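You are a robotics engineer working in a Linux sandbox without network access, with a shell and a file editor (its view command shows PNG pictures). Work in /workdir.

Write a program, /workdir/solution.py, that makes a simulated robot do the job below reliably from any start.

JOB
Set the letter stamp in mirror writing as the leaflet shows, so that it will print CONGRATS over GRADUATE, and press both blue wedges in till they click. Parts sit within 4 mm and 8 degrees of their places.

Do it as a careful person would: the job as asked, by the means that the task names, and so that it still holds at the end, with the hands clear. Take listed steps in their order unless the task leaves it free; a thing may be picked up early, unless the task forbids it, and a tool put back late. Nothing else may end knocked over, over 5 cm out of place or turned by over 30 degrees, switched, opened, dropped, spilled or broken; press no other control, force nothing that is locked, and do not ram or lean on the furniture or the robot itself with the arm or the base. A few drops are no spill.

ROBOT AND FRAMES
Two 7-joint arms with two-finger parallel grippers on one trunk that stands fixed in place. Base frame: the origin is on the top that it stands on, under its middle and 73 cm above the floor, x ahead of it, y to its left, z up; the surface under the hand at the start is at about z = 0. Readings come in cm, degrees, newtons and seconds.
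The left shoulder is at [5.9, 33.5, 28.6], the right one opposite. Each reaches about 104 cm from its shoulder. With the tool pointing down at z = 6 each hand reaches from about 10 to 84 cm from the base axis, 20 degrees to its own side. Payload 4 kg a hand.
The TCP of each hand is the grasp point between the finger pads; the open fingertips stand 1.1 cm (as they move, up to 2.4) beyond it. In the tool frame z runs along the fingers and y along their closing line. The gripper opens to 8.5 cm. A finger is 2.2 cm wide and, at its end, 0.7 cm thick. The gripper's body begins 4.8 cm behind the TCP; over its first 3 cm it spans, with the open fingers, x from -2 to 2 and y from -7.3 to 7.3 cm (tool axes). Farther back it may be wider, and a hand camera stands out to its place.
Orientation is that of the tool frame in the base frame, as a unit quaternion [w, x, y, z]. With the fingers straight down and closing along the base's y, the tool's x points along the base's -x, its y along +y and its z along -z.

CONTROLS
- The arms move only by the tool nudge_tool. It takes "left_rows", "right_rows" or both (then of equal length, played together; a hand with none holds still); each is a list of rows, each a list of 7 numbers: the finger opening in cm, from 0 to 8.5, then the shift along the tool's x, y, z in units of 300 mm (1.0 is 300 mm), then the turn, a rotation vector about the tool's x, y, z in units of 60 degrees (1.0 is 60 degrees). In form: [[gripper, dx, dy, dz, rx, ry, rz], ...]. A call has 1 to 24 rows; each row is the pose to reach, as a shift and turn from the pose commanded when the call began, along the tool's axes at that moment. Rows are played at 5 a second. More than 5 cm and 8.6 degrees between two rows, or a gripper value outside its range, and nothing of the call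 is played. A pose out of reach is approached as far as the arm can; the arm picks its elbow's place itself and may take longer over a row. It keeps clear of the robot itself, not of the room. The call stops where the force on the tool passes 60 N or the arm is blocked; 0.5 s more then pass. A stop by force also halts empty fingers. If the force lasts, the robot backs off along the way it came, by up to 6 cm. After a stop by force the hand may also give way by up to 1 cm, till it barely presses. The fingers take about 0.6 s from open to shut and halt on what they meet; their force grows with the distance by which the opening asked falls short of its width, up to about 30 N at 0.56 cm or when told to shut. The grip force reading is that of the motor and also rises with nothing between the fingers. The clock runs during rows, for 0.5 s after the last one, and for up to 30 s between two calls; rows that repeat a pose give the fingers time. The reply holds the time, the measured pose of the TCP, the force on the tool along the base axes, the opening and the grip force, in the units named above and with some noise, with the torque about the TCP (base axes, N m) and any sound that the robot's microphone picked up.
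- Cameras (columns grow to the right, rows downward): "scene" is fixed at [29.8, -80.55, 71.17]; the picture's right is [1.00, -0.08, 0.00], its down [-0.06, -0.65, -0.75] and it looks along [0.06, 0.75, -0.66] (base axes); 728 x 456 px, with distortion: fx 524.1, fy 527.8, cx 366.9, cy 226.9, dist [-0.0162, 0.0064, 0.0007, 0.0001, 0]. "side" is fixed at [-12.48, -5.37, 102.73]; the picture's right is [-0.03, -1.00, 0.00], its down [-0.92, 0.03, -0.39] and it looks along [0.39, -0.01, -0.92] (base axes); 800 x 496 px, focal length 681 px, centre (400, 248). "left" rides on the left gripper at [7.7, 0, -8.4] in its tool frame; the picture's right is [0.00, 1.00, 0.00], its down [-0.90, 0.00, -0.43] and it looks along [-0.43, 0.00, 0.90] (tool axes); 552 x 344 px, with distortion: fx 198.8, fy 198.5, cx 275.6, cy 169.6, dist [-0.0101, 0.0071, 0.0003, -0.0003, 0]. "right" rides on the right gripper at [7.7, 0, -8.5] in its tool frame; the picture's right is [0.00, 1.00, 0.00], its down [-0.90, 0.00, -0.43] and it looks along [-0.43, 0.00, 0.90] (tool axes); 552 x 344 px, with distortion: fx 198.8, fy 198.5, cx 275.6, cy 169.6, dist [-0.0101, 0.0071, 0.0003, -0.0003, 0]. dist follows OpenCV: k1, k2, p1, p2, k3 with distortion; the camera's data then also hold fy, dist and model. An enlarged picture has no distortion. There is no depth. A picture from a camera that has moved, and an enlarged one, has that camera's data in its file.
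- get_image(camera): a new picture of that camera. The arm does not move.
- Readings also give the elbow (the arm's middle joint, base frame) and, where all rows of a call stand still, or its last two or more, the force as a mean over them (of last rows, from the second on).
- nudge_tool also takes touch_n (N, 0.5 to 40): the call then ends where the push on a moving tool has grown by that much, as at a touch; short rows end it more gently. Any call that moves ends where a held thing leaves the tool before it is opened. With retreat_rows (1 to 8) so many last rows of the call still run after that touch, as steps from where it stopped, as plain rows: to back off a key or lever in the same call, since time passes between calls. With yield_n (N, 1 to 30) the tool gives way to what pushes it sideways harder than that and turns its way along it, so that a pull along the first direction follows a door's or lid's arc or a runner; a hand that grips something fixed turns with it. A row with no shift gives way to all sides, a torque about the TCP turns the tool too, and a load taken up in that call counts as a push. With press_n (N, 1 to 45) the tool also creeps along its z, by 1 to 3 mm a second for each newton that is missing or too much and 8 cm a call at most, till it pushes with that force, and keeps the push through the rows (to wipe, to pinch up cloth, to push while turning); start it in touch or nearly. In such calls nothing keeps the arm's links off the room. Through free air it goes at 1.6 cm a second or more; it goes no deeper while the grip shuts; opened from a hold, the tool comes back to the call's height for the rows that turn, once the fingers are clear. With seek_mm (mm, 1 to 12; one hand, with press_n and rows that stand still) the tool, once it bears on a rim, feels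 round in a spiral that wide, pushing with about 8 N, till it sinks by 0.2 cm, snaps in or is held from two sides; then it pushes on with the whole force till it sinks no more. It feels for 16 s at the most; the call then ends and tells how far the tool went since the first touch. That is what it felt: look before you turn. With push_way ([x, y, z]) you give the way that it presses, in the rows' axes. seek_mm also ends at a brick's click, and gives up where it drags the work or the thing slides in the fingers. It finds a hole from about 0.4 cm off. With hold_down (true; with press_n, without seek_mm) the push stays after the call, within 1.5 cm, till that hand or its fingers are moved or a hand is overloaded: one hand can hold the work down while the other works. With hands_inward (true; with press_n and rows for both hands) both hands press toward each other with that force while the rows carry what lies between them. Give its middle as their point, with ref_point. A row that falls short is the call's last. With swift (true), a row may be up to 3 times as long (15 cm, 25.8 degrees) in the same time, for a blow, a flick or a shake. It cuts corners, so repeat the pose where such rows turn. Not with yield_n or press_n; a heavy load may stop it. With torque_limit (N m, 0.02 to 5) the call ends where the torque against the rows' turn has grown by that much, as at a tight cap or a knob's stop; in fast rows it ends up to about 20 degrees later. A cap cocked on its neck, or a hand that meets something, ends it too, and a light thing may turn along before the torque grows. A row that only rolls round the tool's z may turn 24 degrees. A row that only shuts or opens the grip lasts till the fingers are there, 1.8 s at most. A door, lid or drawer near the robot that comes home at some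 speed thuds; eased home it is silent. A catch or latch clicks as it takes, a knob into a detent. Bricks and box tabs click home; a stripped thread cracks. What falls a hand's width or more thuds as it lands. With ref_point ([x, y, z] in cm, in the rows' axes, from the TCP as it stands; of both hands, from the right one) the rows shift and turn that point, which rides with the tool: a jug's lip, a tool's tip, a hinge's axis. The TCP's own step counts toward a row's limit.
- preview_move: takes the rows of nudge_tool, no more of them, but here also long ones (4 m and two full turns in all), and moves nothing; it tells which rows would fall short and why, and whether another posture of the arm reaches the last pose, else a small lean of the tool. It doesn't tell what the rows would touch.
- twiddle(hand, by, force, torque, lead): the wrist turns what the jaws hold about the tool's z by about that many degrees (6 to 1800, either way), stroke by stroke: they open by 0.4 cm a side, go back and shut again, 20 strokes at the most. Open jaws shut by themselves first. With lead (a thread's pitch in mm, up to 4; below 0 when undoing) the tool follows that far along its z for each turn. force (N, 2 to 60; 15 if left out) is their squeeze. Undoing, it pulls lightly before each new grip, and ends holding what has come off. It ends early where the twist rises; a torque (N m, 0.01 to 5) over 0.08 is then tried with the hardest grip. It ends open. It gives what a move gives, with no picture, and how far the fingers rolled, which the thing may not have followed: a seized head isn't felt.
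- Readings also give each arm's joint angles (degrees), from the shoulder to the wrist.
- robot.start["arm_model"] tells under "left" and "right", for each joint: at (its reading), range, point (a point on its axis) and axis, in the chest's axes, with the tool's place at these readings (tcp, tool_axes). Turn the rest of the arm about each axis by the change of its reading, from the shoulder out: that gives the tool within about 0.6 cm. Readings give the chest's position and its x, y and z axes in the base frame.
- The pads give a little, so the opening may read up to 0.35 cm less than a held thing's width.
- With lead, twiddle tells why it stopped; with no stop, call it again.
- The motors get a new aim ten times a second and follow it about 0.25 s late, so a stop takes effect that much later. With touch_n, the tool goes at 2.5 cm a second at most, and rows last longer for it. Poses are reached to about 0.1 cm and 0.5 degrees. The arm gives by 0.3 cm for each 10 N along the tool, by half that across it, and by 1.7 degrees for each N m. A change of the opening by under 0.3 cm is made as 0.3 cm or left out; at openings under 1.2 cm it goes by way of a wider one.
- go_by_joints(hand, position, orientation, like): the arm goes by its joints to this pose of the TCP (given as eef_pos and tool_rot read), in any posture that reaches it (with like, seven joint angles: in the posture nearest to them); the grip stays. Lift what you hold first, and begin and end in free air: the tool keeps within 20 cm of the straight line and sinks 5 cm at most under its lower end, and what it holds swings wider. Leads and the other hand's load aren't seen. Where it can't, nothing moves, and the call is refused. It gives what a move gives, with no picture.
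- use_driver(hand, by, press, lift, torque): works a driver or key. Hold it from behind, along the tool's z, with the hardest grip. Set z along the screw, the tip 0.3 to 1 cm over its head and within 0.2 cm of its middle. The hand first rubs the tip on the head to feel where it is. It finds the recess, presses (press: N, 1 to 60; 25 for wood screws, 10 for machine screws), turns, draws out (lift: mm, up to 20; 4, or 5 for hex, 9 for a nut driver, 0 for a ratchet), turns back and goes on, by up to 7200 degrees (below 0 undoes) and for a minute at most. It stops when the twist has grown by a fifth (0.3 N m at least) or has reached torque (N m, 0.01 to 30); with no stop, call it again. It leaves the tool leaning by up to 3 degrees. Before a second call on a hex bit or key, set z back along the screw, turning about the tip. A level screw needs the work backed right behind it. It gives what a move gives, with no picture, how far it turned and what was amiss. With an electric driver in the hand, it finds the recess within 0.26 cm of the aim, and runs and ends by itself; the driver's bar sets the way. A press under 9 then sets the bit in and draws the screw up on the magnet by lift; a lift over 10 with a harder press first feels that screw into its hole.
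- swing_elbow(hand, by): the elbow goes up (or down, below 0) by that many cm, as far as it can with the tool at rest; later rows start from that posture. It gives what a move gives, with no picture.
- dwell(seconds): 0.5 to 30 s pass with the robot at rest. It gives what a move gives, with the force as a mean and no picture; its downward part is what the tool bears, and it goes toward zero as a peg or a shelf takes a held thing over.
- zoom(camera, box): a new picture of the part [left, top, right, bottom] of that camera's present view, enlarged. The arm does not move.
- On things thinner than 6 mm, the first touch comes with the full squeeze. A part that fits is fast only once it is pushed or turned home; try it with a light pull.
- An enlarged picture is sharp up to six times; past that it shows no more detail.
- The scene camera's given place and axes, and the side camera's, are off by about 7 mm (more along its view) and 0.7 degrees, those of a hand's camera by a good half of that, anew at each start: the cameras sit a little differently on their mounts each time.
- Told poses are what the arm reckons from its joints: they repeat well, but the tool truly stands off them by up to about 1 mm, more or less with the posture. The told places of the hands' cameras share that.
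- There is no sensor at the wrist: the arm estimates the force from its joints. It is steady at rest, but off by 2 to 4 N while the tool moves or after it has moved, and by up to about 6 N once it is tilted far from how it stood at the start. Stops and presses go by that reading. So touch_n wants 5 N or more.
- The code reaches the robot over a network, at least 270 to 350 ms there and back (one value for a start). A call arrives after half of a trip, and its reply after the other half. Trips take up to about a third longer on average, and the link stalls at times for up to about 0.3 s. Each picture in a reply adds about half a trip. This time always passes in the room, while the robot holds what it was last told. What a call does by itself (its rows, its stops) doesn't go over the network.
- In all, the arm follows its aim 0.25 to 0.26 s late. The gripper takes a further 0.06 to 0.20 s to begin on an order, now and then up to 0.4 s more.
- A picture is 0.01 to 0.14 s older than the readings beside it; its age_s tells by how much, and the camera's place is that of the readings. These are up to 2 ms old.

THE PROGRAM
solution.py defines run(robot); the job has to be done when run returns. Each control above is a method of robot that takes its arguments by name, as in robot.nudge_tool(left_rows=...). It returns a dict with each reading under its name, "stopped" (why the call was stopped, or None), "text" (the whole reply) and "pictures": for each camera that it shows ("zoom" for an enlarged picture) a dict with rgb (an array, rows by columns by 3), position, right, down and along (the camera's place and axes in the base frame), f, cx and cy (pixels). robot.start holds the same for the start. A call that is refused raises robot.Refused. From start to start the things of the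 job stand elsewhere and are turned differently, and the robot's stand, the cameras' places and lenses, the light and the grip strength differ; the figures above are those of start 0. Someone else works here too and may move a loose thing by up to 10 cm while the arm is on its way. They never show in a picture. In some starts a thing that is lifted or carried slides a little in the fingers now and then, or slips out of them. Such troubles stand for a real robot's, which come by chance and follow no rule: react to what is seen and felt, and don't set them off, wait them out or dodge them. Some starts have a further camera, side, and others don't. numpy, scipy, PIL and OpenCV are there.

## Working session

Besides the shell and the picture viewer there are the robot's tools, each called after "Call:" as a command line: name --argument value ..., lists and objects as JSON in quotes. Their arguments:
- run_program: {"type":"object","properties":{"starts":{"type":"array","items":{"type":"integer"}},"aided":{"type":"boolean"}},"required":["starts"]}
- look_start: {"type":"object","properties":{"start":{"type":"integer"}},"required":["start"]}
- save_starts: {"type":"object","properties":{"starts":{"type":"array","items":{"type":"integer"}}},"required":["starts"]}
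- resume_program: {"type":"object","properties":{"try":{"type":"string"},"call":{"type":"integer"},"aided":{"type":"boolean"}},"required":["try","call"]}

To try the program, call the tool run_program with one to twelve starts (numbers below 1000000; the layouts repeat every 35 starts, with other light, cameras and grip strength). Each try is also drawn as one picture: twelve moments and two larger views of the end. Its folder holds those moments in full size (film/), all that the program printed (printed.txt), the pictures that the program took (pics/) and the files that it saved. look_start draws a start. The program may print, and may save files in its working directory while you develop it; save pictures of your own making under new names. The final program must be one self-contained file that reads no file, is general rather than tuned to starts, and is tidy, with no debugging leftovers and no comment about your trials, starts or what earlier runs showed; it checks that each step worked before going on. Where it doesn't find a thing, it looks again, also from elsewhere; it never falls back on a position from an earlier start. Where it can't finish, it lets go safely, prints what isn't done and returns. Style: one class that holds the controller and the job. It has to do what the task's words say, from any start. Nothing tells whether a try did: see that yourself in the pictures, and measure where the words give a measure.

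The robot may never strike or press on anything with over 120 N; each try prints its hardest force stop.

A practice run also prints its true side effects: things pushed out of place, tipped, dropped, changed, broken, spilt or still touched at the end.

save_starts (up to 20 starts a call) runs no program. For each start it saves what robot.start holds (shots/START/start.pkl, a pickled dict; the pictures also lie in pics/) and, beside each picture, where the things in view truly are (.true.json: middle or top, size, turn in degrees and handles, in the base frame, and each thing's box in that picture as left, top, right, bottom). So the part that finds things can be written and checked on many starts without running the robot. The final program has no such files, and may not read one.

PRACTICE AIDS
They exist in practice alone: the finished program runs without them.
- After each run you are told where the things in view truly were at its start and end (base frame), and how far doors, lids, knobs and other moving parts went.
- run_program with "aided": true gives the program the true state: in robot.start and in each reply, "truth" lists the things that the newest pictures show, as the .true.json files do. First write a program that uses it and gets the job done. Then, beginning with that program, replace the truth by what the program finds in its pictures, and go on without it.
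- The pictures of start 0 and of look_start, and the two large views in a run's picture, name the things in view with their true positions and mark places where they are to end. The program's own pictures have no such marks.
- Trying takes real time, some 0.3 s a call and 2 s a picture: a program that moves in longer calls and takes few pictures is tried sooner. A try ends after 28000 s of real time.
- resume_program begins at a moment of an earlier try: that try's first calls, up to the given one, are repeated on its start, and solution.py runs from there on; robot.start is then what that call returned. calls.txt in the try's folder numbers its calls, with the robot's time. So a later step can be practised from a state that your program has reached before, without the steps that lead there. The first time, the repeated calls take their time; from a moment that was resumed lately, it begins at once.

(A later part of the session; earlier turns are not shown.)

```bash
cd /workdir && cat src/d_survey.py
```

```text
    # ------------------------------------------------------------------ surveying the table

    def overlook(self, hand, x, y):
        """A wide picture of the table from above the point (x, y), or None."""
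        self.opening[hand] = WIDE
        return self.look(hand) if self.travel(hand, upright((x, y, 28), 90 * SIDE[hand])) else None

    def survey(self):
        """Finds the holder, the free room, the cameras' true places and the parts."""
        for hand in SIDE:
            x, y, z = self.aim[hand][:3, 3]
            self.move(hand, frame((min(38 - x, 0), 0, max(28 - z, 0))) @ self.aim[hand], 4.5)
            self.active = hand
            self.use(None)
        views = [self.overlook(hand, 33, y * side) for hand, side in SIDE.items() for y in STATIONS[::-1]]
        views = [view for view in views if view]
        self.find_holder(views)
        self.map_room(views)
        for hand in ('right', 'left'):
            self.calibrate(hand)
            for view in views:
                view.pose = view.tool @ self.mount[view.hand]
            self.map_room(views)
            for y in STATIONS:
                self.scan(self.overlook(hand, 33, y * SIDE[hand]))
        if +self.missing():
            self.take_stock(self.holder.pose[:3, 3])

    def find_holder(self, views=()):
        """Finds the holder in the pictures, else in new ones from one place after another."""
        fresh = (self.overlook(hand, x, y * side) for x in (33, 24) for y in (-2, 14, 30) for hand, side in SIDE.items())
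        for batch in itertools.chain([views], ([view] for view in fresh if view)):
            fits = [holder for holder in map(self.match_holder, batch) if holder.score > 0.8 and holder.seen > 0.4]
            if fits:
                self.holder = max(fits, key=lambda holder: holder.score * holder.seen)
                return
        raise Trouble('the holder was not found')

    def map_room(self, views):
        """Works out the distance to the things at the back of the table and to the robot's columns."""
        x, y = TABLE[..., 0], TABLE[..., 1]
        corners = apply(self.holder.pose, lattice(*[(-v, v) for v in HOLDER_HALF + 0.5]).reshape(-1, 3) - (0, 0, 0.75))
        table = np.zeros(x.shape, bool)
        for view in views:
            colours = cv2.GaussianBlur(self.sample(view, TABLE), (5, 5), 1)
            pink, blue, warm = self.tints(colours)
            patches = ndimage.label((warm > 0.62 * np.median(warm[warm > 0.15])) | (pink > 0.3) | (blue > 0.3))[0]
            table |= (patches > 0) & (np.bincount(patches.ravel())[patches] * CELL ** 2 > 40)
            middle = (x > 18) & (x < 38) & (abs(y) < 30) & (warm < 0.15)
            if middle.sum() * CELL ** 2 > 100:
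                patches = ndimage.label(warm < np.median(warm[middle]) + 0.045)[0]
                table |= np.isin(patches, patches[middle & (patches > 0)])
            eye = view.pose[:3, 3]
            shadow = eye + (corners - eye) * (eye[2] / (eye[2] - corners[:, 2:])) - TABLE[0, 0]
            mask = np.zeros(x.shape, np.uint8)
            table |= cv2.fillConvexPoly(mask, cv2.convexHull(np.int32(shadow[:, 1::-1] / CELL)), 1) > 0
        across = y[0, table[(x[:, 0] > 15) & (x[:, 0] < 33)].mean(0) > 0.6]
        behind = ~table & (x > 33) & (y > across.min() + 2) & (y < across.max() - 2)
        blocked = ndimage.binary_opening(behind, np.ones((11, 11)))
        patches = ndimage.label(blocked)[0]
        blocked = np.logical_or.accumulate(blocked & np.isin(patches, patches[x > 58]), 0)
        self.blocked = blocked
        height = (blocked * np.maximum(TUB_HEIGHT, LEAFLET_SLOPE * CELL * np.cumsum(blocked, 0)))[::2, ::2, None]
        x, y, z = x[::2, ::2, None], y[::2, ::2, None], np.arange(0, 44, 2 * CELL)
        room = ndimage.distance_transform_edt(z >= height, 2 * CELL) - TUB_FLARE * np.minimum(z / TUB_HEIGHT, 1)
        for column in self.shoulder.values():
            room = np.minimum(room, np.hypot(x - 6, y - column[1]) - 4.7)
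        self.room = np.minimum(room, np.hypot(x, y) - np.where(z < 6, 5, 6.5))

    def calibrate(self, hand):
        """Finds how the camera truly sits on the hand, from pictures of the holder from all sides."""
        self.opening[hand] = WIDE
        views = []
        for roll, lean, offset in CALIBRATION_VIEWS:
            polar = self.to_polar(hand, upright(self.holder.pose[:3, 3], 0))
            pose = self.from_polar(hand, (*polar[:3], roll, 0, 0)) @ frame(turn=(0, lean, 0)) @ frame(offset)
            if (len(views) < 6 and self.reach(hand, pose) > 0 and min(self.clearance([pose], WIDE)) > 1
                    and self.travel(hand, pose)):
                view = self.look(hand, self.holder.pose[:3, 3], 9)
                holder = self.match_holder(view)
                if holder.score > 0.8:
                    if views and norm(holder.pose[:3, 3] - self.holder.pose[:3, 3]) > 1.5:
                        views = []
                    views.append((view, holder.pose))
                    self.holder = holder
        if len(views) < 4:
            raise Trouble(f'the {hand} camera could not be calibrated')
        first = views[0][1]
        views = [(view, pose if pose[:3, 0] @ first[:3, 0] > 0 else pose @ frame(turn=(0, 0, 180))) for view, pose in views]
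        finds = [self.find_edges(view, 'holder', pose, 0.1) for view, pose in views]
        if sum(self.triangles(view, pose) for view, pose in views) < 0:
            first = first @ frame(turn=(0, 0, 180))
            finds = [self.find_edges(view, 'holder', pose @ frame(turn=(0, 0, 180)), 0.1) for view, pose in views]
        mount, holder = self.told_mount[hand], first
        for span in (40, 10, 4, 2):
            def residuals(step):
                camera, pose = mount @ frame(step[:3], step[3:6]), holder @ frame(step[6:9], step[9:])
                errors = [self.misfit(view, found, pose, view.tool @ camera) for (view, _), found in zip(views, finds)]
                return np.concatenate(errors + [twist(inv(self.told_mount[hand]) @ camera) / 0.5])

            for found in finds:
                found.span = span
            step = self.solve(residuals, 12, finds)
            mount, holder = mount @ frame(step[:3], step[3:6]), holder @ frame(step[6:9], step[9:])
        self.mount[hand], self.holder.pose = mount, holder

    def on_holder(self, point):
        return all(abs(apply(inv(self.holder.pose), point)[:2]) < HOLDER_HALF[:2])

    def on_table(self, point):
        """Whether a loose part could lie on the table at this point."""
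        i, j = np.clip((point[:2] - TABLE[0, 0, :2]) / CELL, 0, np.array(TABLE.shape[:2]) - 1).astype(int)
        return not self.blocked[i, j] and norm(point[:2]) > 6.5 and not self.on_holder(point)

    def missing(self):
        """How many parts of each kind are still needed but not on the list; below 0 it has too many."""
        needed = Counter(kind for kinds, count in zip(KINDS, self.filled) for kind in kinds[count:])
        needed.subtract(part.kind for part in self.parts)
        return needed

    def take_stock(self, point):
        """Looks over the table again, beginning near a point, till no part is missing."""
        stations = [(hand, x, y * side) for hand, side in SIDE.items() for x in (33, 23) for y in (-11, *STATIONS)]
        stations.sort(key=lambda station: np.hypot(station[1] - point[0], station[2] - point[1])
                      + 25 * (station[0] != self.active) + 30 * (station[1] < 30))
        for station in stations:
            view = self.overlook(*station)
            if view:
                if not self.track_holder(view):
                    self.find_holder([view])
                    view = self.overlook(*station)
                for blue, spot in self.scan(view):
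                    self.study(blue, spot)
                if not +self.missing():
                    return

    def track_holder(self, view):
        """Measures the holder's pose anew, if it is in view; tells whether it is still about there."""
        holder = self.fit([view], 'holder', self.holder.pose, (1, 1, 0.1, 0.3, 0.3, 3), (0.4, 0.2, 0.1, 0.06))
        if holder.score > 0.75 and holder.seen > 0.3:
            self.holder.pose = holder.pose
        return holder.score > 0.75 or holder.seen < 0.3

    def scan(self, view):
        """Brings the list of the parts on the table up to date with a wide picture; returns the doubtful spots."""
        if view is None:
            return []
        eye, doubts = view.pose[:3, 3], []
        spots = [(blue, point) for blue, point in self.spots(view, np.r_[eye[:2], 1], 48) if self.on_table(point)]
        for part in self.parts:
            place = part.pose[:3, 3]
            shows = not np.isnan(self.sample(view, place + lattice((-1, 1), (-1, 1), [0])[:, :, 0])).any()
            if (shows and not self.on_holder(place) and norm(place - eye) < 1.4 * eye[2]
                    and all(norm(point - place) > 1.5 for _, point in spots)):
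                self.forget([part])
            elif self.missing()[part.kind] < 0:
                part.score = min(part.score, FAIR)
        for blue, point in spots:
            known = self.parts_at(point)
            if norm(point - eye) < 1.6 * eye[2] and not any(part.score > SURE for part in known):
                self.note(self.examine(view.hand, blue, point))
                clear = any(part.score > FAIR for part in self.parts_at(point)) and (known or not blue)
                if not clear and norm(point - eye) < 1.4 * eye[2]:
                    doubts.append((blue, point))
        return doubts

    def examine(self, hand, blue, point):
        """The part of that colour which lies nearest to the point in an enlarged picture, or None."""
        view = self.look(hand, point)
        spots = [spot for spot in self.spots(view, np.r_[point[:2], 1], 6) if spot[0] == blue]
        return self.identify(view, *spots[0]) if spots and norm(spots[0][1][:2] - point[:2]) < 1.8 else None

    def circle(self, point):
        """Enlarged pictures of a point from up to three sides."""
        options = [(hand, yaw, upright(point, yaw) @ frame((height - 3, 0, -height)))
                   for hand in SIDE for yaw in range(0, 360, 30) for height in (7, 12)]
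        costs = [self.effort(hand, [pose], WIDE) + 2 * (hand != self.active) + pose[2, 3] / 10 for hand, _, pose in options]
        views = {}
        for k in np.argsort(costs):
            hand, yaw, pose = options[k]
            if costs[k] < np.inf and len(views) < 3 and all(80 < (yaw - other) % 360 < 280 for other in views):
                self.use(hand)
                self.opening[hand] = WIDE
                if self.in_reach(hand, self.route(hand, pose) or [pose]) and self.travel(hand, pose):
                    views[yaw] = self.look(hand, point)
        return list(views.values())

    def study(self, blue, point):
        """Finds out from several sides what lies at a point, and how: face up or fallen over."""
        views = self.circle(point)
        if not views:
            return
        self.forget([part for part in self.parts_at(point) if not self.on_holder(point)])
        kind = WEDGE if blue else max(GLYPHS, key=self.missing().__getitem__)
        fits = []
        for floor in HOLDER_TOP + np.array((-SLOT_DEPTH, 0, 1.1)) if self.on_holder(point) else [0.2]:
            level = [self.identify(view, blue, np.r_[point[:2], floor + TILE_HALF[2]]) for view in views]
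            guesses = [(part.kind, part.pose) for part in level]
            guesses += [(kind, frame((*point[:2], floor + extent(kind, rest)[2]), (0, 0, yaw)) @ rest)
                        for rest in RESTS[1:] for yaw in range(0, 360, 20)]
            fits += [self.fit(views, *guess, np.repeat((0.5, 6), 3), (0.6, 0.4, 0.2)) for guess in guesses]
        fits.sort(key=lambda part: -part.score)
        self.note(max((self.fit(views, part.kind, part.pose, np.repeat((0.5, 6), 3)) for part in fits[:12]),
                      key=lambda part: part.score + 0.03 * face_up(part.pose)))

    def parts_at(self, point):
        return [part for part in self.parts if norm(part.pose[:3, 3] - point) < 1.4]

    def note(self, part):
        """Keeps a part on the list, unless a better view of it is there."""
        if part is not None and part.score > DOUBTFUL and part.seen > 0.7:
            same = self.parts_at(part.pose[:3, 3])
            if all(old.score < part.score for old in same):
                self.forget(same)
                self.parts.append(part)

    def forget(self, parts):
        self.parts = [part for part in self.parts if not any(part is other for other in parts)]

    # ------------------------------------------------------------------ checking the holder

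    def place(self, row, index):
        """The pose of a row's tile, counted from the first letter; the wedge comes after the last."""
        x = WEDGE_X if KINDS[row][index] == WEDGE else SLOT_HALF[0] - TILE_HALF[0] - index * PITCH
        return self.holder.pose @ frame((x, ROW_Y[row], TILE_HALF[2] - SLOT_DEPTH))

    def seated(self, view, row, index):
        """The part that belongs at a place, if the picture shows it there, down and the right way round."""
        kind, target = KINDS[row][index], self.place(row, index)
        part = max((self.fit([view], kind, target @ frame((x, 0, 0)), (0.3, 0.2, 0.01, 0.3, 0.3, 5))
                    for x in (0, 0.3, -0.3)), key=lambda fit: fit.score)
        error = abs(twist(inv(target) @ part.pose))
        if kind == WEDGE:
            blue = np.nanmean(self.tints(self.sample(view, apply(part.pose, [FACE * (0.6, 0.8, 0.85)])))[1])
            return part if blue > 0.5 and all(error[[0, 1, 5]] < (0.4, 0.25, 7)) else None
        rivals = [self.likeness(view, letter, part.pose @ frame(turn=(0, 0, turn))) for letter in GLYPHS for turn in (0, 180)]
        reads = self.likeness(view, kind, part.pose) > max(rivals) - 0.05
        return part if reads and part.score > DOUBTFUL and all(error[[0, 1, 5]] < (0.3, 0.17, 4)) else None

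    def hang_over_holder(self):
        """Takes a hand's camera to where it looks down on the holder; returns that hand."""
        options = [(hand, self.holder.pose @ upright((0, 0, height), yaw) @ frame((-6, 0, 0)))
                   for hand in SIDE for yaw in (90, 270) for height in (12, 17)]
        costs = [self.effort(hand, [pose], WIDE) + (hand != self.active) + pose[2, 3] / 10 for hand, pose in options]
        for k in np.argsort(costs):
            hand, pose = options[k]
            self.opening[hand] = WIDE
            if costs[k] < np.inf and self.travel(hand, pose):
                return hand
        raise Trouble('no hand gets over the holder')

    def inspect_holder(self):
        """Counts the parts that sit in their places, and lists whatever else lies on the holder."""
        hand = self.hang_over_holder()
        view = self.look(hand, self.holder.pose[:3, 3], 7)
        if not self.track_holder(view):
            self.find_holder()
            hand = self.hang_over_holder()
            view = self.look(hand, self.holder.pose[:3, 3], 7)
            require(self.track_holder(view), 'the holder is not where it was seen')
        self.forget(self.strays())
        found = []
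        for row, kinds in enumerate(KINDS):
            parts = [self.seated(view, row, index) for index in range(len(kinds))]
            for index in range(self.filled[row]):
                parts[index] = parts[index] or self.seated(self.look(hand, self.place(row, index)[:3, 3]), row, index)
            if not self.locked[row]:
                self.filled[row] = (parts + [None]).index(None)
                self.parts += filter(None, parts[self.filled[row]:])
            found += filter(None, parts)
        for part in found:
            self.hide(view, part.pose, -half_size(part.kind) - (0.1, 0.1, 0), half_size(part.kind) + 0.1)
        for blue, point in self.spots(view, apply(self.holder.pose, (0, 0, 1.2)), 11):
            if self.on_holder(point):
                self.study(blue, point)
        return len(found)
```

```bash
cd /workdir && cat src/e_job.py src/z_run.py
```

```text
    # ------------------------------------------------------------------ planning

    @staticmethod
    def grip(yaw, lean, shift, height):
        """The tool's pose in a part's level frame, with the pads' lowest corner so high above the part's middle."""
        tip = (shift, 0, height + 1.1 * abs(np.sin(np.radians(lean))))
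        return frame(turn=(0, 0, yaw)) @ upright(tip, 0) @ frame(turn=(0, lean, 0)) @ frame((0, 0, -TIP))

    @staticmethod
    def hover(pose):
        """The pose from which the tool looks at a part before it goes in."""
        return pose @ frame((0, 0, HOVER / pose[2, 2]))

    @staticmethod
    def lifted(tool, part):
        """The tool's pose when it holds a part over a place, clear of everything that lies on the table."""
        return raised(tool, max(CARRY - part[2, 3], 2))

    def pick_effort(self, hand, part, pose, opening, width):
        """The effort of going in to a part, shutting the fingers on it alone and drawing it back."""
        effort = self.effort(hand, self.line(self.hover(pose), pose, 1.0)[::-1] + [self.hover(pose)], opening, part)
        if effort == np.inf or self.clearance([pose], width - 0.2, part)[1] < 0.02:
            return np.inf
        failures = sum(norm(twist(inv(failed) @ pose) / (1, 1, 1, 8, 8, 8)) < 1 for failed in self.failed)
        return effort + 0.3 * (hand != self.active) + failures

    def direct_plans(self, part, target):
        """Ways to take a part straight to its place."""
        plans, width = [], 2 * TILE_HALF[1]
        turns = (0, 180) if part.kind in SYMMETRIC else (0,)
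        for hand, yaw, lean in itertools.product(SIDE, (0, 180), (0, 12, -12, 24, -24)):
            shift = half_size(part.kind)[0] - 1.2 - abs(lean) / 100
            grip = self.grip(yaw, lean, -shift if yaw else shift, GRIP_HEIGHT - abs(lean) / 200)
            setting = self.effort(hand, [target @ grip, self.hover(target @ grip)], 3.0, self.holder)
            for turn, spare in itertools.product(turns, SPARE) if setting < np.inf else ():
                pose = part.pose @ frame(turn=(0, 0, turn))
                cost = (setting + self.pick_effort(hand, part, pose @ grip, width + spare, width) + abs(lean) / 24
                        + SPARE[0] - spare + 5 * max(SURE - part.score, 0))
                plans.append(SimpleNamespace(cost=cost, hand=hand, part=part, pose=pose, grip=grip,
                                             opening=width + spare, width=width, rest=RESTS[0], goal=target))
        return [plan for plan in plans if plan.cost < np.inf]

    def relay_plans(self, part, target):
        """Ways to put a part down where it can be taken to its place from, the easiest first."""
        plans = []
        rest = max(RESTS, key=lambda rest: (part.pose @ inv(rest))[2, 2])
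        half = extent(part.kind, rest)
        leans, shifts = (0, 15, -15, 25, -25, 35, -35, 45, -45, 55, -55), (0, 0.45, -0.45, 0.9, -0.9)
        for hand, yaw, lean, shift, spare in itertools.product(SIDE, range(0, 360, 90), leans, shifts, SPARE):
            width = round(2 * half[0 if yaw % 180 else 1], 2)
            height = GRIP_HEIGHT if self.on_holder(part.pose[:3, 3]) else -0.07 - abs(lean) / 250
            grip = inv(rest) @ self.grip(yaw, lean, shift - lean / 90, height)
            rolled = None if face_up(rest) else self.rolled(part.kind, rest, grip)
            cost = (self.pick_effort(hand, part, part.pose @ grip, width + spare, width) + abs(lean) / 40 + abs(shift)
                    + SPARE[0] - spare + 5 * (rolled is None and not face_up(rest)))
            plans.append(SimpleNamespace(cost=cost, hand=hand, part=part, pose=part.pose, grip=grip, opening=width + spare,
                                         width=width, rest=rest if rolled is None else rolled))
        for plan in sorted((plan for plan in plans if plan.cost < np.inf), key=lambda plan: plan.cost)[:12]:
            plan.goal = self.free_spot(plan, target)
            if plan.goal is not None:
                yield plan

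    @staticmethod
    def rolled(kind, rest, grip):
        """How to hold a fallen part to the table so that it drops onto its next side, face upwards; or None."""
        for turn in (-90, -80, -70) if abs((rest @ grip)[1, 1]) > 0.9 else ():
            pose = frame(turn=(0, turn, 0)) @ rest
            hand = apply(raised(pose, extent(kind, pose)[2]) @ grip, hand_points(WIDE / 2))[:, 2]
            if hand.min() > 0.25 and hand[hand_points(WIDE / 2)[:, 2] < -4].min() > 1.2:
                return pose
        return None

    def free_spot(self, plan, target):
        """A pose on the open table for the part of a plan, from which it can go on to the target."""
        kind = plan.part.kind
        spots = lattice(np.arange(22, 40, 3), np.arange(-27, 28, 3), [0.4 + extent(kind, plan.rest)[2]]).reshape(-1, 3)
        beyond = np.maximum(abs(apply(inv(self.holder.pose), spots)[:, :2]) - HOLDER_HALF[:2], 0)
        free = np.min([norm(beyond, axis=1) + 1] + [norm(spots - part.pose[:3, 3], axis=1) for part in self.parts], 0)
        order = np.argsort(norm(spots - (31, plan.pose[1, 3] / 2, 0), axis=1) / 10 - np.minimum(free, 7))
        parts = self.parts
        self.forget([plan.part])
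        try:
            for spot in spots[order[:8]]:
                options = []
                for yaw in range(0, 360, 45):
                    part = SimpleNamespace(kind=kind, pose=frame(spot, (0, 0, yaw)) @ plan.rest, score=SURE)
                    cost = self.pick_effort(plan.hand, part, part.pose @ plan.grip, plan.opening, plan.width)
                    if cost < np.inf and face_up(plan.pose):
                        cost += min((onward.cost for onward in self.direct_plans(part, target)), default=np.inf)
                    options.append((cost, part.pose))
                cost, pose = min(options, key=lambda option: option[0])
                if cost < np.inf:
                    return pose
            return None
        finally:
            self.parts = parts

    def feasible(self, plan):
        """Whether there is a free path for a plan that the robot says it can follow."""
        hand, start, end = plan.hand, plan.pose @ plan.grip, plan.goal @ plan.grip
        self.use(hand)
        self.opening[hand] = plan.opening
        there = self.route(hand, self.hover(start))
        onward = self.route(hand, self.lifted(end, plan.goal), self.hover(start))
        return there is not None and onward is not None and self.in_reach(hand, there, [start], onward, [end])

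    def choose(self, kind, target):
        """The next thing to carry so that the holder gets clear and a part of this kind gets to the target."""
        wanted = [part for part in self.parts if part.kind == kind]
        movable = wanted + [other for part in wanted for other in self.parts
                            if 0 < norm((other.pose - part.pose)[:3, 3]) < 5]
        strays = self.strays()
        if strays:
            wanted, movable = [part for part in strays if part.kind == kind and len(strays) == 1], strays
        require(movable, f'{name(kind)} was not found')
        for self.slack in SLACKS:
            direct = [plan for part in wanted if face_up(part.pose) for plan in self.direct_plans(part, target)]
            direct.sort(key=lambda plan: plan.cost)
            relays = (plan for part in movable for plan in self.relay_plans(part, target))
            for plan in itertools.chain(direct[:8], relays):
                if self.feasible(plan):
                    return plan
        raise Trouble(f'no way was found to grip {name(movable[0].kind)}')

    def strays(self):
        """The parts that lie on the holder out of their places, the uppermost and hindmost first."""
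        back = inv(self.holder.pose)
        return sorted((part for part in self.parts if self.on_holder(part.pose[:3, 3])),
                      key=lambda part: (back @ part.pose)[:3, 3] @ (1, 0, -20))

    # ------------------------------------------------------------------ handling parts

    def pick(self, plan):
        """Looks at the plan's part once more, grips it and lifts it."""
        hand, kind = plan.hand, plan.part.kind
        self.opening[hand] = plan.opening
        require(self.travel(hand, self.hover(plan.pose @ plan.grip)), f'the hand did not get to {name(kind)}')
        if face_up(plan.pose) and not self.on_holder(plan.pose[:3, 3]):
            part = self.examine(hand, kind == WEDGE, plan.pose[:3, 3])
        else:
            part = self.fit([self.look(hand, plan.pose[:3, 3])], kind, plan.pose, np.repeat((0.03, 0.5), 3))
        self.forget([plan.part])
        self.note(part)
        require(part and part.kind == kind and part.score > DOUBTFUL, f'{name(kind)} is not where it was seen')
        turns = (0, 180) if kind in SYMMETRIC else (0,)
        pose = min((part.pose @ frame(turn=(0, 0, turn)) for turn in turns),
                   key=lambda pose: norm(turn_of(inv(plan.pose) @ pose)))
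        change = twist(inv(plan.pose) @ pose)
        require(norm(change[:3]) < 0.8 and norm(change[3:]) < 15, f'{name(kind)} lies otherwise than was seen')
        goal = pose @ plan.grip
        require(self.move(hand, goal @ frame((0, 0, -2)), touch_n=GENTLE) and self.move(hand, goal, 0.5, touch_n=GENTLE),
                f'the fingers met something on their way to {name(kind)}')
        grip = inv(pose) @ self.tool(hand)
        grip[:3, 3] -= plan.grip[:3, 1] * (plan.grip[:3, 1] @ grip[:3, 3])
        grip[:3, :3] = plan.grip[:3, :3]
        self.set_fingers(hand, 0.0)
        self.forget([part])
        self.held = SimpleNamespace(**vars(plan) | {'grip': grip, 'kind': kind})
        way = [raised(goal, 0.7), *self.line(raised(goal, 0.7), self.hover(goal), 2.0)]
        require(self.holding() and self.play(hand, way) and self.holding(), f'{name(kind)} did not stay between the fingers')

    def holding(self):
        return abs(self.state[self.held.hand + '_grip_width'] - self.held.width + 0.1) < 0.3

    def carry(self, goal):
        """Takes the held part to where it hangs over a pose."""
        held = self.held
        require(self.travel(held.hand, self.lifted(goal @ held.grip, goal)) and self.holding(),
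                f'{name(held.kind)} did not get to its place')

    def let_go(self, hand, opening):
        """Opens the fingers and draws them back."""
        self.held = None
        self.set_fingers(hand, opening)
        self.move(hand, self.hover(self.aim[hand]))

    def put_down(self, goal):
        """Carries the held part to a pose on the table and lowers it till it meets the table."""
        held, tool = self.held, goal @ self.held.grip
        self.carry(goal)
        self.move(held.hand, raised(tool, 1.2), touch_n=GENTLE)
        self.move(held.hand, raised(tool, -0.8), 0.3, touch_n=6)
        point = (self.tool(held.hand) @ inv(held.grip))[:3, 3]
        self.let_go(held.hand, held.width + SPARE[0])
        part = self.examine(held.hand, held.kind == WEDGE, point) if face_up(held.pose) else None
        self.note(part)
        if part is None or part.score < FAIR:
            self.study(held.kind == WEDGE, point)

    def check_grip(self):
        """Measures how the part sits between the fingers, in case it has slid."""
        held = self.held
        view = self.look(held.hand, (self.tool(held.hand) @ inv(held.grip))[:3, 3], 2.0)
        pose = view.tool @ inv(held.grip)
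        part = max((self.fit([view], held.kind, pose @ frame((x, 0, 0)), (0.2, 0.1, 0.01, 0.3, 0.5, 1))
                    for x in (0, 0.3, -0.3)), key=lambda fit: fit.score)
        slid = max((self.fit([view], held.kind, pose @ frame((x, 0, z), (0, pitch, 0)), (0.2, 0.1, 0.2, 1, 10, 1))
                    for x in (0, 0.4, -0.4) for z in (0, -0.4) for pitch in (0, 15, -15)), key=lambda fit: fit.score)
        part = slid if slid.score > part.score + 0.1 else part
        require(part.score > DOUBTFUL - 0.1, f'{name(held.kind)} does not sit well between the fingers')
        held.grip = inv(part.pose) @ view.tool

    def settle(self, hand, goal):
        """Moves to a pose and takes out the sideways error that the joints' friction leaves."""
        bias = np.eye(4)
        for attempt in range(4):
            self.move(hand, goal @ bias)
            error = twist(inv(goal) @ self.tool(hand))
            if attempt == 3 or (abs(error[1]) < 0.07 and abs(error[0]) < 0.15):
                return bias
            bias = bias @ frame(-0.6 * error[:3])

    def insert(self, row, index):
        """Lowers the held part into its slot, slides it up to its neighbour and lets go."""
        held, hand = self.held, self.held.hand
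        self.carry(self.place(row, index))
        self.clicked = False
        for lead, offset in ((0.45, 0), (0.8, 0), (0.8, 0.08), (0.8, -0.08), (0.8, 0.14), (0.8, -0.14)):
            require(self.holding(), f'{name(held.kind)} slipped out of the fingers')
            self.check_grip()
            require(self.track_holder(self.look(hand)), 'the holder is not where it was seen')
            target = self.place(row, index)
            require(self.effort(hand, [raised(target @ held.grip, 0.15)], 3.0, self.holder) < np.inf,
                    f'{name(held.kind)} can not be set as it is held')
            entry = target @ frame(((0.45 - lead) / 2 if held.kind == WEDGE else -lead, offset, SLOT_DEPTH))
            self.move(hand, entry @ frame((0, 0, 1.2)) @ held.grip)
            bias = self.settle(hand, entry @ frame((0, 0, 0.3)) @ held.grip)
            self.move(hand, entry @ frame((0, 0, -SLOT_DEPTH - 0.6)) @ held.grip @ bias, 0.2, touch_n=7)
            _, across, height = (inv(target) @ self.tool(hand) @ inv(held.grip))[:3, 3]
            if height < SLOT_DEPTH / 2 and self.holding():
                self.move(hand, target @ frame((0, across, height + 0.1)) @ held.grip, 0.2)
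                self.let_go(hand, 3.0)
                require(self.seated(self.look(hand, target[:3, 3], 2.5), row, index), f'{name(held.kind)} is not in its place')
                self.filled[row] += 1
                return
            self.move(hand, self.lifted(target @ held.grip, target))
        raise Trouble(f'{name(held.kind)} does not go into its slot')

    def press_wedge(self, row):
        """Presses a row's wedge down with the shut fingertips, harder and harder, till it clicks."""
        wedge, self.slack = self.place(row, len(ROWS[row])), SLACKS[-1]
        options = [(hand, wedge @ upright((-0.5 if yaw % 180 else -0.9, 0, WEDGE_HALF[2] + TIP + 0.4), yaw))
                   for hand in SIDE for yaw in range(0, 360, 90)]
        options = [(self.effort(hand, [pose, self.hover(pose)], 0.0, self.holder) + (hand != self.active)
                    + norm(turn_of(inv(self.aim[hand]) @ pose)) / 180, hand, pose) for hand, pose in options]
        for cost, hand, pose in sorted(options, key=lambda option: option[0])[:3]:
            self.opening[hand] = 0.0
            if not self.clicked and cost < np.inf and self.travel(hand, self.hover(pose)):
                self.set_fingers(hand, 0.0)
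                self.move(hand, pose, touch_n=GENTLE)
                for force in (12, 20, 28, 36, 44):
                    if not self.clicked:
                        self.play(hand, [self.aim[hand]] * 6, press_n=force)
                self.move(hand, raised(self.aim[hand], 2.5), 0.25)
                self.aim[hand] = self.tool(hand)
                self.move(hand, self.hover(pose))
        require(self.clicked, f'the wedge beside {ROWS[row]} did not click')
        self.locked[row] = True

    # ------------------------------------------------------------------ the job

    def release(self):
        """Puts what the hand holds down on the open table, and opens the fingers."""
        hand, held = self.active, self.held
        if held and self.holding():
            spot = self.free_spot(held, self.place(0, 4))
            with contextlib.suppress(Trouble):
                self.put_down(held.pose if spot is None else spot)
        if self.held and self.holding():
            self.move(hand, raised(self.aim[hand], -self.aim[hand][2, 3]), 0.5, touch_n=6)
        if self.held or self.opening[hand] == 0:
            self.let_go(hand, 3.3)

    def recover(self):
        """Frees the hand and finds out anew how everything lies."""
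        point = self.aim[self.active][:3, 3]
        self.release()
        self.inspect_holder()
        self.take_stock(point)

    def advance(self, row):
        """Takes the next step in a row: carries one part, or locks the row once it is full."""
        kinds, index = KINDS[row], self.filled[row]
        if index == len(kinds) and not self.strays():
            self.inspect_holder()
            if self.filled[row] == len(kinds) and not self.strays():
                self.press_wedge(row)
            return
        index = min(index, len(kinds) - 1)
        target = self.place(row, index)
        plan = self.choose(kinds[index], target)
        self.failed.append(plan.pose @ plan.grip)
        self.pick(plan)
        if plan.goal is target:
            self.insert(row, index)
        else:
            self.put_down(plan.goal)

    def set_row(self, row):
        """Fills and locks a row, starting afresh from what is seen whenever a step fails."""
        steps, unsure = Counter(), False
        while not self.locked[row]:
            index = self.filled[row]
            steps[index] += 1
            require(steps[index] <= ATTEMPTS, f'the row {ROWS[row]} could not be got past part {index + 1}')
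            try:
                if unsure:
                    self.recover()
                unsure = False
                self.advance(row)
            except (Trouble, self.robot.Refused) as trouble:
                self.report(trouble)
                unsure = True

    def report(self, trouble):
        print(f'Trying again: {trouble}.')

    def run(self):
        try:
            self.survey()
            for row in range(len(ROWS)):
                self.set_row(row)
            require(self.inspect_holder() == sum(self.filled), 'not every part shows in its place')
            print('Both rows are set and locked.')
        except (Trouble, self.robot.Refused) as trouble:
            unfinished = ' and '.join(word for word, locked in zip(ROWS, self.locked) if not locked)
            print(f'Stopped: {trouble}. Not set and locked: {unfinished or "see the holder"}.')
        finally:
            with contextlib.suppress(Trouble, self.robot.Refused):
                if self.active:
                    self.release()
                self.use(None)


def run(robot):
    StampSetter(robot).run()
```

```bash
cd /workdir && cat src/dev_base.py src/dev_run.py src/dev_drop.py src/dev_res.py src/dev_t.py; cat sub.py lg.py seg.py tr.py pr.py; ls runs
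```

```text
import pickle, time
from PIL import Image
LOG=open('log.txt','w',buffering=1)
def log(*a): print(*[np.round(x,2).tolist() if isinstance(x,np.ndarray) else round(float(x),3) if isinstance(x,float) else x for x in a],file=LOG)
def brief(t): return None if t is None else '%s %s s%.2f v%.2f'%(t.kind,np.round(twist(t.pose),2).tolist(),t.score,t.seen)
class Quit(Exception): pass
class Dev(StampSetter):
    n=0
    def develop(self,hand,p,opening):
        self.n+=1
        pickle.dump(dict({k:v for k,v in p.items() if k!='rgb'},hand=hand,opening=opening,mount=self.told_mount[hand],cal=self.mount[hand],filled=list(self.filled),holder=self.holder and self.holder.pose),open('v%03d.pkl'%self.n,'wb'))
        log('view',self.n,hand,'f',p['f'])
        return super().develop(hand,p,opening)
    def play(self,hand,poses,**kw):
        ok=super().play(hand,poses,**kw); s=self.state
        log('play',hand,len(poses),ok,'t',s['clock'],'at',np.array(s[hand+'_eef_pos']),'err',twist(inv(poses[-1])@self.tool(hand)),'F',s[hand+'_wrist_force'],'w',s[hand+'_grip_width'],s['stopped'],kw or '',*[l for l in s['text'].split('\n') if not l.startswith(('left','right','chest','clock','head'))],*((np.round(s[hand+'_joint angles']),) if len(poses)>4 else ()))
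        return ok
    def identify(self,*a):
        t=super().identify(*a); log('ident_' if self.quiet else 'identify',brief(t)); return t
    def match_holder(self,v):
        t=super().match_holder(v); log('match',brief(t),self.triangles(v,t.pose)); return t
    def calibrate(self,hand):
        super().calibrate(hand); log('cal',hand,twist(inv(self.told_mount[hand])@self.mount[hand]),brief(self.holder))
    def snap(self):
        k=self.robot.start.get('clock'); d={k:v for k,v in self.__dict__.items() if k not in('robot','state','room')}; d['room']=self.room.astype(np.float16)
        return d
    def survey(self):
        super().survey(); pickle.dump(self.snap(),open('survey.pkl','wb')); log('SURVEY',''.join(sorted(p.kind[0] for p in self.parts)),min(p.score for p in self.parts))
    def advance(self,row):
        kind=(*KINDS[row],'press')[self.filled[row]]
        log('FILL',row,kind,'t',self.state['clock']); pickle.dump(dict(self.snap(),room=None),open('fill%d%d.pkl'%(row,self.filled[row]),'wb')); t=time.time(); super().advance(row); log('DONE',kind,time.time()-t)
    def inspect_holder(self):
        log('INSPECT',list(self.filled)); self.insp=True
        try: n=super().inspect_holder()
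        finally: self.insp=False
        log('INSPECTED',n,list(self.filled),[brief(p) for p in self.strays()]); return n
    insp=False
    def study(self,blue,point):
        log('STUDY',blue,point,dict(+self.missing())); t=time.time(); self.quiet=True
        try: super().study(blue,point)
        finally: self.quiet=False
        log('STUDIED',[(round(f.score,2),int(np.argmax([(f.pose@inv(r))[2,2] for r in RESTS]))) for f in self.fits[-12:]],brief(max(self.fits[-12:],key=lambda f:f.score)),'%.0fs'%(time.time()-t))
    quiet=False
    def choose(self,kind,target):
        t=time.time(); p=super().choose(kind,target); log('PLAN','direct' if p.goal is target else 'RELAY',p.hand,brief(p.part) if hasattr(p.part,'seen') else p.part.kind,'cost',p.cost,'grip',twist(p.grip@DOWN_),'open',p.opening,'slack',self.slack,'rest',turn_of(p.rest),'%.1fs'%(time.time()-t)); return p
    def feasible(self,p):
        ok=super().feasible(p)
        if not ok: log('INFEASIBLE',p.hand,p.cost,twist(p.grip@DOWN_))
        return ok
    def in_reach(self,hand,*a):
        r=self.robot; outer=self
        class W:
            Refused=r.Refused
            def preview_move(s,**k):
                try: o=r.preview_move(**k)
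                except r.Refused as e: log('REFUSED',str(e)[:200]); raise
                if 'fall short' in o['text']: log('PREVIEW',o['text'][:400].replace('\n',' / '))
                return o
        self.robot=W()
        try: return super().in_reach(hand,*a)
        finally: self.robot=r
    fits=[]
    def fit(self,*a,**k):
        self.last=super().fit(*a,**k); self.fits=self.fits[-30:]+[self.last]; return self.last
    def check_grip(self):
        g=self.held.grip; self.fits=[]
        try: super().check_grip()
        finally:
            b=max(self.fits[3:],key=lambda f:f.score); P=self.tool(self.held.hand)@inv(g)
            log('grip',self.held.kind,twist(g@inv(self.held.grip)),'tight',max(f.score for f in self.fits[:3]),'loose',b.score,twist(inv(P)@b.pose))
    def track_holder(self,v):
        H=self.holder.pose; ok=super().track_holder(v); log('holder',ok,twist(inv(H)@self.last.pose),self.last.score,self.last.seen); return ok
    def seated(self,view,row,index):
        self.fits=[]; ok=super().seated(view,row,index); b=max(self.fits,key=lambda f:f.score)
        if not self.insp or index<self.filled[row] or ok: log('seat' if self.insp else 'is_set',bool(ok),b.kind,twist(inv(self.place(row,index))@b.pose)[[0,1,5]],b.score)
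        return ok
    def take_stock(self,p):
        log('STOCK',dict(+self.missing())); super().take_stock(p); log('STOCKED',dict(+self.missing()),''.join(sorted(p.kind[0] for p in self.parts)))
    def press_wedge(self,row):
        super().press_wedge(row); log('PRESSED',self.n)
    troubles=0
    def report(self,t):
        log('TROUBLE',t,'t',self.state['clock']); self.troubles+=1; print(int(self.state['clock']),t)
        self.look(self.active); log('troubleview',self.n)
        pickle.dump(self.snap(),open('trouble%d.pkl'%self.troubles,'wb'))
        if self.troubles>self.limit: raise Quit
    limit=6
DOWN_=frame(turn=(0,180,0))
def guard(f):
    import traceback
    try: f()
    except Quit: print('quit')
    except Trouble as t: print('trouble',t)
    except Exception as e: log(traceback.format_exc()); print('CRASH',repr(e)[:150],[x.name for x in traceback.extract_tb(e.__traceback__)][-3:])
def run(robot):
    guard(Dev(robot).run)
class Drop(Dev):
    limit=30
    dropped=set(); drops=0
    def insert(self,row,index):
        if (row,index) not in self.dropped and index in self.where and row==0:
            self.dropped.add((row,index)); rng=self.rng; h=self.held; over=self.where[index]
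            for _ in range(300):
                if over: p=apply(self.holder.pose,(rng.uniform(-7,7),rng.uniform(-3.5,3.5),2.9))
                else: p=np.array([rng.uniform(15,38),rng.uniform(-25,25),4.6])
                if not over and (np.all(abs(apply(inv(self.holder.pose),p)[:2])<HOLDER_HALF[:2]+2)): continue
                g=frame(p,(0,0,rng.uniform(0,360)))@frame(turn=(rng.uniform(-30,30)*(not over),rng.uniform(-50,50)*(1-.6*over),0))
                if self.effort(h.hand,[g@h.grip],3.)<2 and self.route(h.hand,g@h.grip): break
            self.travel(h.hand,g@h.grip); self.set_fingers(h.hand,4.5); self.set_fingers(h.hand,0.)
            log('DROP',h.kind,'holder' if over else 'table',p)
            raise Trouble('dropped %s on the %s'%(h.kind,'holder' if over else 'table'))
        super().insert(row,index)
    def report(self,t):
        log('TROUBLE',t,'t',self.state['clock']); self.troubles+=1
        if 'dropped' not in str(t): print(int(self.state['clock']),t)
        pickle.dump(self.snap(),open('trouble%d.pkl'%self.troubles,'wb'))
        if self.troubles>16: raise Quit
    def set_row(self,row):
        if row: raise Quit
        super().set_row(row)
def run(robot):
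    d=Drop(robot); d.rng=np.random.default_rng(int(abs(robot.start['left_eef_pos'][1])*100)); d.where={0:0,1:0,2:0,3:1,4:0,5:1,8:0}
    guard(d.run)
def resume(robot,R,pk):
    d=Dev.__new__(Dev); d.robot=robot; d.state=dict(robot.start); d.slack=0
    d.__dict__.update(pickle.load(open('/workdir/runs/'+R+'/survey.pkl','rb'))); room=d.room
    d.__dict__.update(pickle.load(open('/workdir/runs/'+R+'/'+pk+'.pkl','rb'))); d.room=room.astype(float); d.n=0; d.troubles=0
    d.aim={h:d.tool(h) for h in SIDE}
    if not hasattr(d,'lens'): d.lens={h:dict(f=198.8,cx=275.6,cy=169.6) for h in SIDE}
    pickle.dump(d.snap(),open('survey.pkl','wb'))
    return d
def run(robot):
    d=resume(robot,'016_start36','trouble1')
    def go():
        d.recover()
        while d.filled[0]<8: d.advance(0)
    guard(go)
def sub(f,a,b):
    f='/workdir/src/'+f; s=open(f).read(); assert s.count(a)==1,(f,a,s.count(a)); open(f,'w').write(s.replace(a,b))
def method(f,name,new):
    import re
    f='/workdir/src/'+f; s=open(f).read()
    m=re.search(r'(    @staticmethod\n)?    def %s\(.*?(?=\n    (def |@|# ---)|\Z)'%name,s,re.S); assert m,name
    open(f,'w').write(s[:m.start()]+new.strip('\n')+'\n'+s[m.end():] if new else s[:m.start()]+s[m.end()+1:])
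import sys,re
for d in sys.argv[1:]:
    print('==',d); out=''
    for l in open(d+'/log.txt'):
        w=l.split()
        if not w: continue
        if w[0]=='DROP': out+='\nDROP %s %s:'%(w[1],w[2])
        elif w[0]=='TROUBLE' and 'dropped' not in l: out+=' !%s!'%' '.join(w[1:-2]).replace('the letter ','')
        elif w[0]=='STUDIED':
            L=eval(l[8:l.index(')]')+2].replace('np.float64','')); L.sort(reverse=True); b=L[0]; alt=[x for x in L if x[1]!=b[1] and (x[1]%5==0 or b[1]%5==0 or (x[1]-b[1])%2)]
            out+=' study(%s r%d %.2f%s z%s)'%(l[l.index(')]')+3:].split()[0],b[1],b[0],'/%.2f'%alt[0][0] if alt else '',re.findall(r'\] \w+ \[[^,]*, [^,]*, ([^,]*),',l)[0])
        elif w[0]=='PLAN' and w[1]=='RELAY': out+=' relay(%s%s)'%(w[3],'' if '[0.0, 0.0, 0.0]' in l[l.index('rest'):].replace('-0.0','0.0') else ' roll')
        elif w[0]=='INSPECTED': out+=' [%s]'%''.join(w[1:4])
        elif w[0]=='is_set' and w[1]=='True': out+=' '+w[2][0]
        elif w[0]=='PRESSED': out+=' PRESSED'
    print(out)
import sys,re
def short(l):
    l=re.sub(r' err \[([^,]*), ([^,]*), ([^,]*),[^\]]*\]',r' e(\1,\2,\3)',l); l=re.sub(r' \[(-?\d+\.0, ){6}-?\d+\.0\]$','',l)
    return l.replace('play ','').replace(' None','').replace(', ',',').replace('True ','').replace("{'touch_n': ",'{')[:150]
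d,pat,k,a,b=sys.argv[1:6]
L=open('runs/'+d+'/log.txt').read().split('\n')
i=[i for i,l in enumerate(L) if re.search(pat,l)][int(k)]
for l in L[i-int(a):i+int(b)+1]: print(short(l))
import sys,re
def short(l):
    l=re.sub(r' err \[([^,]*), ([^,]*), ([^,]*),[^\]]*\]',r' e(\1,\2,\3)',l); l=re.sub(r' \[(-?\d+\.0, ){6}-?\d+\.0\]$','',l)
    return l.replace('play ','').replace(' None','').replace(', ',',').replace('True ','').replace("{'touch_n': ",'{')[:190]
d=sys.argv[1]; k=int(sys.argv[2]); a=int(sys.argv[3]); b=int(sys.argv[4]) if len(sys.argv)>4 else 0
L=open('runs/'+d+'/log.txt').read().split('\n')
i=[i for i,l in enumerate(L) if l.startswith('TROUBLE')][k]
print('==',d); 
for l in L[i-a:i+b+1]: print(short(l))
from ds import *
for d in sys.argv[1:]:
    s=mk(d,False); n=0; out=[]; prev=False
    for l in open(d+'/log.txt'):
        w=l.split()
        if not w: continue
        if w[0]=='view': n=int(w[1])
        if w[0]=='FILL': row=int(w[1])
        if 'press_n' in l or 'heard' in l:
            H=pickle.load(open(d+'/v%03d.pkl'%n,'rb'))['holder']; p=apply(inv(H@frame((WEDGE_X,ROW_Y[row],.14+.72+2.4))),arr(l))
            f=re.findall(r"(press_n|touch_n)': (\d+)",l); f=f[0][0][0]+f[0][1] if f else '-'
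            out.append(('' if prev else '| x%.2f y%.2f '%tuple(p[:2]))+'%s:%.2f%s'%(f,p[2],'*'+re.findall(r'heard: (\w+)',l)[0] if 'heard' in l else ''))
        prev='press_n' in l
    print(d[5:],' '.join(out))
002_start0
004_start3
005_start0
006_start0
007_start0
008_start1
008_start11
008_start20
008_start24
008_start26
008_start5
009_start0
010_start0
011_start0
012_start0
013_start0
014_start2
014_start4
014_start6
014_start7
015_start1
015_start10
015_start12
015_start13
015_start20
015_start5
015_start8
015_start9
016_start11
016_start14
016_start24
016_start26
016_start3
016_start36
016_start47
016_start55
017_start36
018_start36
019_start11
019_start12
019_start26
019_start3
```

View /workdir/start0/pics/000_scene.png

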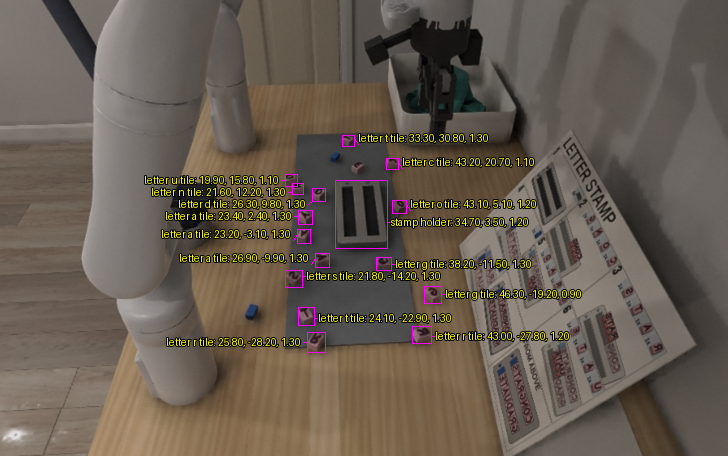

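```bash
cd /workdir && python3 pr.py runs/015_start* runs/019_start* runs/014_start* 2>&1 | cut -c1-260; python3 seg.py 015_start5 'FILL 0 wedge' 0 0 40
```

```text
015_start1 | x-0.91 y0.06 p12:-0.00*snap
015_start10 | x-0.85 y-0.03 p12:-0.05 p20:-0.17*snap | x-1.16 y0.02 p12:0.04*snap
015_start12 
015_start13 | x-0.79 y0.02 p12:-0.07*snap | x-0.93 y-0.02 p12:-0.00*snap
015_start20 
015_start5 | x-0.92 y0.02 p12:-0.04*snap | x-0.86 y-0.04 p12:-0.08*snap
015_start8 | x-0.91 y0.05 p12:0.11 p20:0.00*snap | x-0.98 y0.06 p12:0.14 p20:0.03*snap
015_start9 | x-0.90 y-0.09 p12:-0.04 p20:-0.17*snap | x-0.93 y-0.03 p12:0.07 p20:-0.02*snap
019_start11 | x-0.47 y-0.07 t7:-0.83*snap
019_start12 | x-0.44 y0.04 p12:-0.01 p20:-0.02 p28:-0.02 p36:-0.03 p44:-0.04 | x-0.93 y-0.01 p12:-0.14 p20:-0.23*snap
019_start26 | x-0.46 y-0.01 p12:0.10 p20:-0.01*snap
019_start3 | x-0.29 y-0.02 t7:-0.79*snap
014_start2 | x-0.23 y0.04 p12:-0.06*snap | x-0.48 y0.00 p12:-0.00*snap
014_start4 | x-0.39 y0.05 p12:-0.28 p20:-0.29 p28:-0.30 p36:-0.31 p44:-0.33 -:2.85*thud | x-0.19 y-0.02 p12:-0.28*snap | x-0.46 y-0.02 p12:-0.30*snap
014_start6 | x-0.43 y0.01 p12:-0.17 p20:-0.26*snap | x-0.46 y0.15 p12:-0.15*snap
014_start7 | x-0.43 y0.02 p12:-0.02*snap | x-0.27 y-0.06 p12:0.03 p20:-0.16 p28:-0.17 p36:-0.17 p44:-0.18 | x-0.32 y-0.04 p12:-0.16*snap
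FILL 0 wedge t 408.8
PLAN direct right wedge [22.16,7.93,1.0,1.04,-0.2,-18.34] s0.85 v1.00 cost 0.12 grip [-0.5,0.0,2.53,0.0,-0.0,0.0] open 3.3 2.2s
right 11 t 413.6 at [21.63,7.93,8.01] e(0.0,-0.04,0.01) F [-0.7,0.5,-0.6] w 3.28 
view 85 right f 1015.5
identify wedge [22.24,7.93,0.99,-0.24,-2.41,-17.68] s1.00 v1.00
right 2 t 416.4 at [21.5,8.09,5.43] e(0.06,-0.06,0.06) F [-0.4,-0.2,-0.3] w 3.28 {10}
right 4 t 418.1 at [21.61,8.06,3.44] e(0.03,-0.06,0.05) F [-0.2,-0.5,-1.8] w 3.28 {10}
right 2 t 419.6 at [21.64,8.07,3.46] e(0.01,-0.04,0.03) F [-0.1,-0.4,-1.5] w 2.4 
right 2 t 420.9 at [21.6,8.06,7.13] e(0.04,-0.06,-0.03) F [0.1,0.5,-1.2] w 2.4 
right 10 t 423.8 at [31.98,16.29,6.97] e(-0.01,-0.04,0.11) F [-0.5,-0.1,-2.7] w 2.4 
view 86 right f 1165.9
grip wedge [0.04,0.08,-0.03,0.06,0.87,0.4] tight 0.805 loose 0.696 [0.11,0.03,-0.11,-0.23,27.53,-0.27]
view 87 right f 199.3
holder [-0.0,-0.02,-0.01,-0.01,0.02,0.0] 1.0 0.287
right 1 t 426.4 at [31.86,16.35,6.25] e(-0.03,-0.09,0.03) F [0.0,0.8,-1.3] w 2.4 
right 1 t 427.5 at [31.88,16.31,5.3] e(-0.06,-0.07,0.08) F [-0.2,-0.1,-1.2] w 2.4 
right 7 False t 430.1 at [31.96,16.35,4.51] e(-0.03,0.01,-0.41) F [-0.3,-0.4,-0.2] w 2.4 stopped in row 7 (right hand): the force on the tool changed 
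right 1 t 431.2 at [31.93,16.35,4.55] e(-0.02,-0.03,0.06) F [0.3,-0.9,-1.3] w 2.4 
right 2 t 432.6 at [31.91,16.37,4.58] e(-0.0,-0.05,0.03) F [-1.0,-0.2,-1.6] w 3.0 
right 3 t 434.1 at [31.91,16.43,9.05] e(-0.03,-0.04,0.06) F [0.3,0.8,-1.2] w 3.0 
view 88 right f 1191.9
is_set wedge [-0.09,-0.08,0.03,-1.03,-0.86,-1.08] 0.758
DONE wedge 43.097
right 1 t 436.3 at [31.97,16.65,10.0] e(-0.04,-0.04,0.02) F [-0.2,0.7,-0.6] w 0.0 
right 2 t 437.6 at [31.96,16.65,9.98] e(-0.03,-0.04,0.03) F [-0.1,0.8,-0.7] w 0.0 
right 3 t 440.3 at [31.95,16.65,5.47] e(-0.02,-0.07,0.05) F [0.8,-0.6,-0.6] w 0.0 {10}
right 6 t 442.3 at [32.04,16.69,5.08] e(0.02,0.02,0.44) F [-0.4,-2.5,12.7] w 0.0 {'press_n': 12} heard: snap
right 10 False t 445.2 at [31.96,16.64,6.81] e(-0.02,-0.06,1.21) F [0.2,0.2,-1.4] w 0.0 
right 2 t 446.5 at [32.04,16.65,10.04] e(-0.04,0.03,-0.02) F [-0.2,-0.2,-1.0] w 0.0 
right 2 t 448.6 at [32.03,16.72,17.96] e(0.03,0.02,0.06) F [-0.5,-0.5,-1.2] w 8.52 
view 89 right f 557.7
PRESSED 89
FILL 1 G t 448.6
PLAN RELAY right G [39.97,-36.21,0.84,0.19,0.67,91.1] s0.86 v1.00 cost 0.708 grip [0.0,0.45,2.47,-11.77,11.77,89.44] open 2.7 4.8s
right 19 t 457.4 at [38.42,-36.15,8.08] e(0.11,-0.05,-0.24) F [-0.5,0.2,-1.1] w 2.68 
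view 90 right f 1034.4
identify G [40.02,-36.2,0.67,-0.43,-0.84,90.93] s0.93 v1.00
right 2 t 460.5 at [38.98,-36.22,5.2] e(0.03,-0.02,-0.13) F [0.3,-0.2,0.0] w 2.68 {10}
right 4 t 462.1 at [39.51,-36.22,3.2] e(-0.0,-0.0,-0.07) F [0.1,0.0,0.0] w 2.68 {10}
right 2 t 464.4 at [39.51,-36.23,3.24] e(0.01,0.01,-0.1) F [0.4,0.1,0.3] w 1.8 
right 2 t 465.7 at [39.46,-36.29,7.19] e(-0.03,0.07,-0.14) F [0.6,-0.1,-1.6] w 1.8 
```

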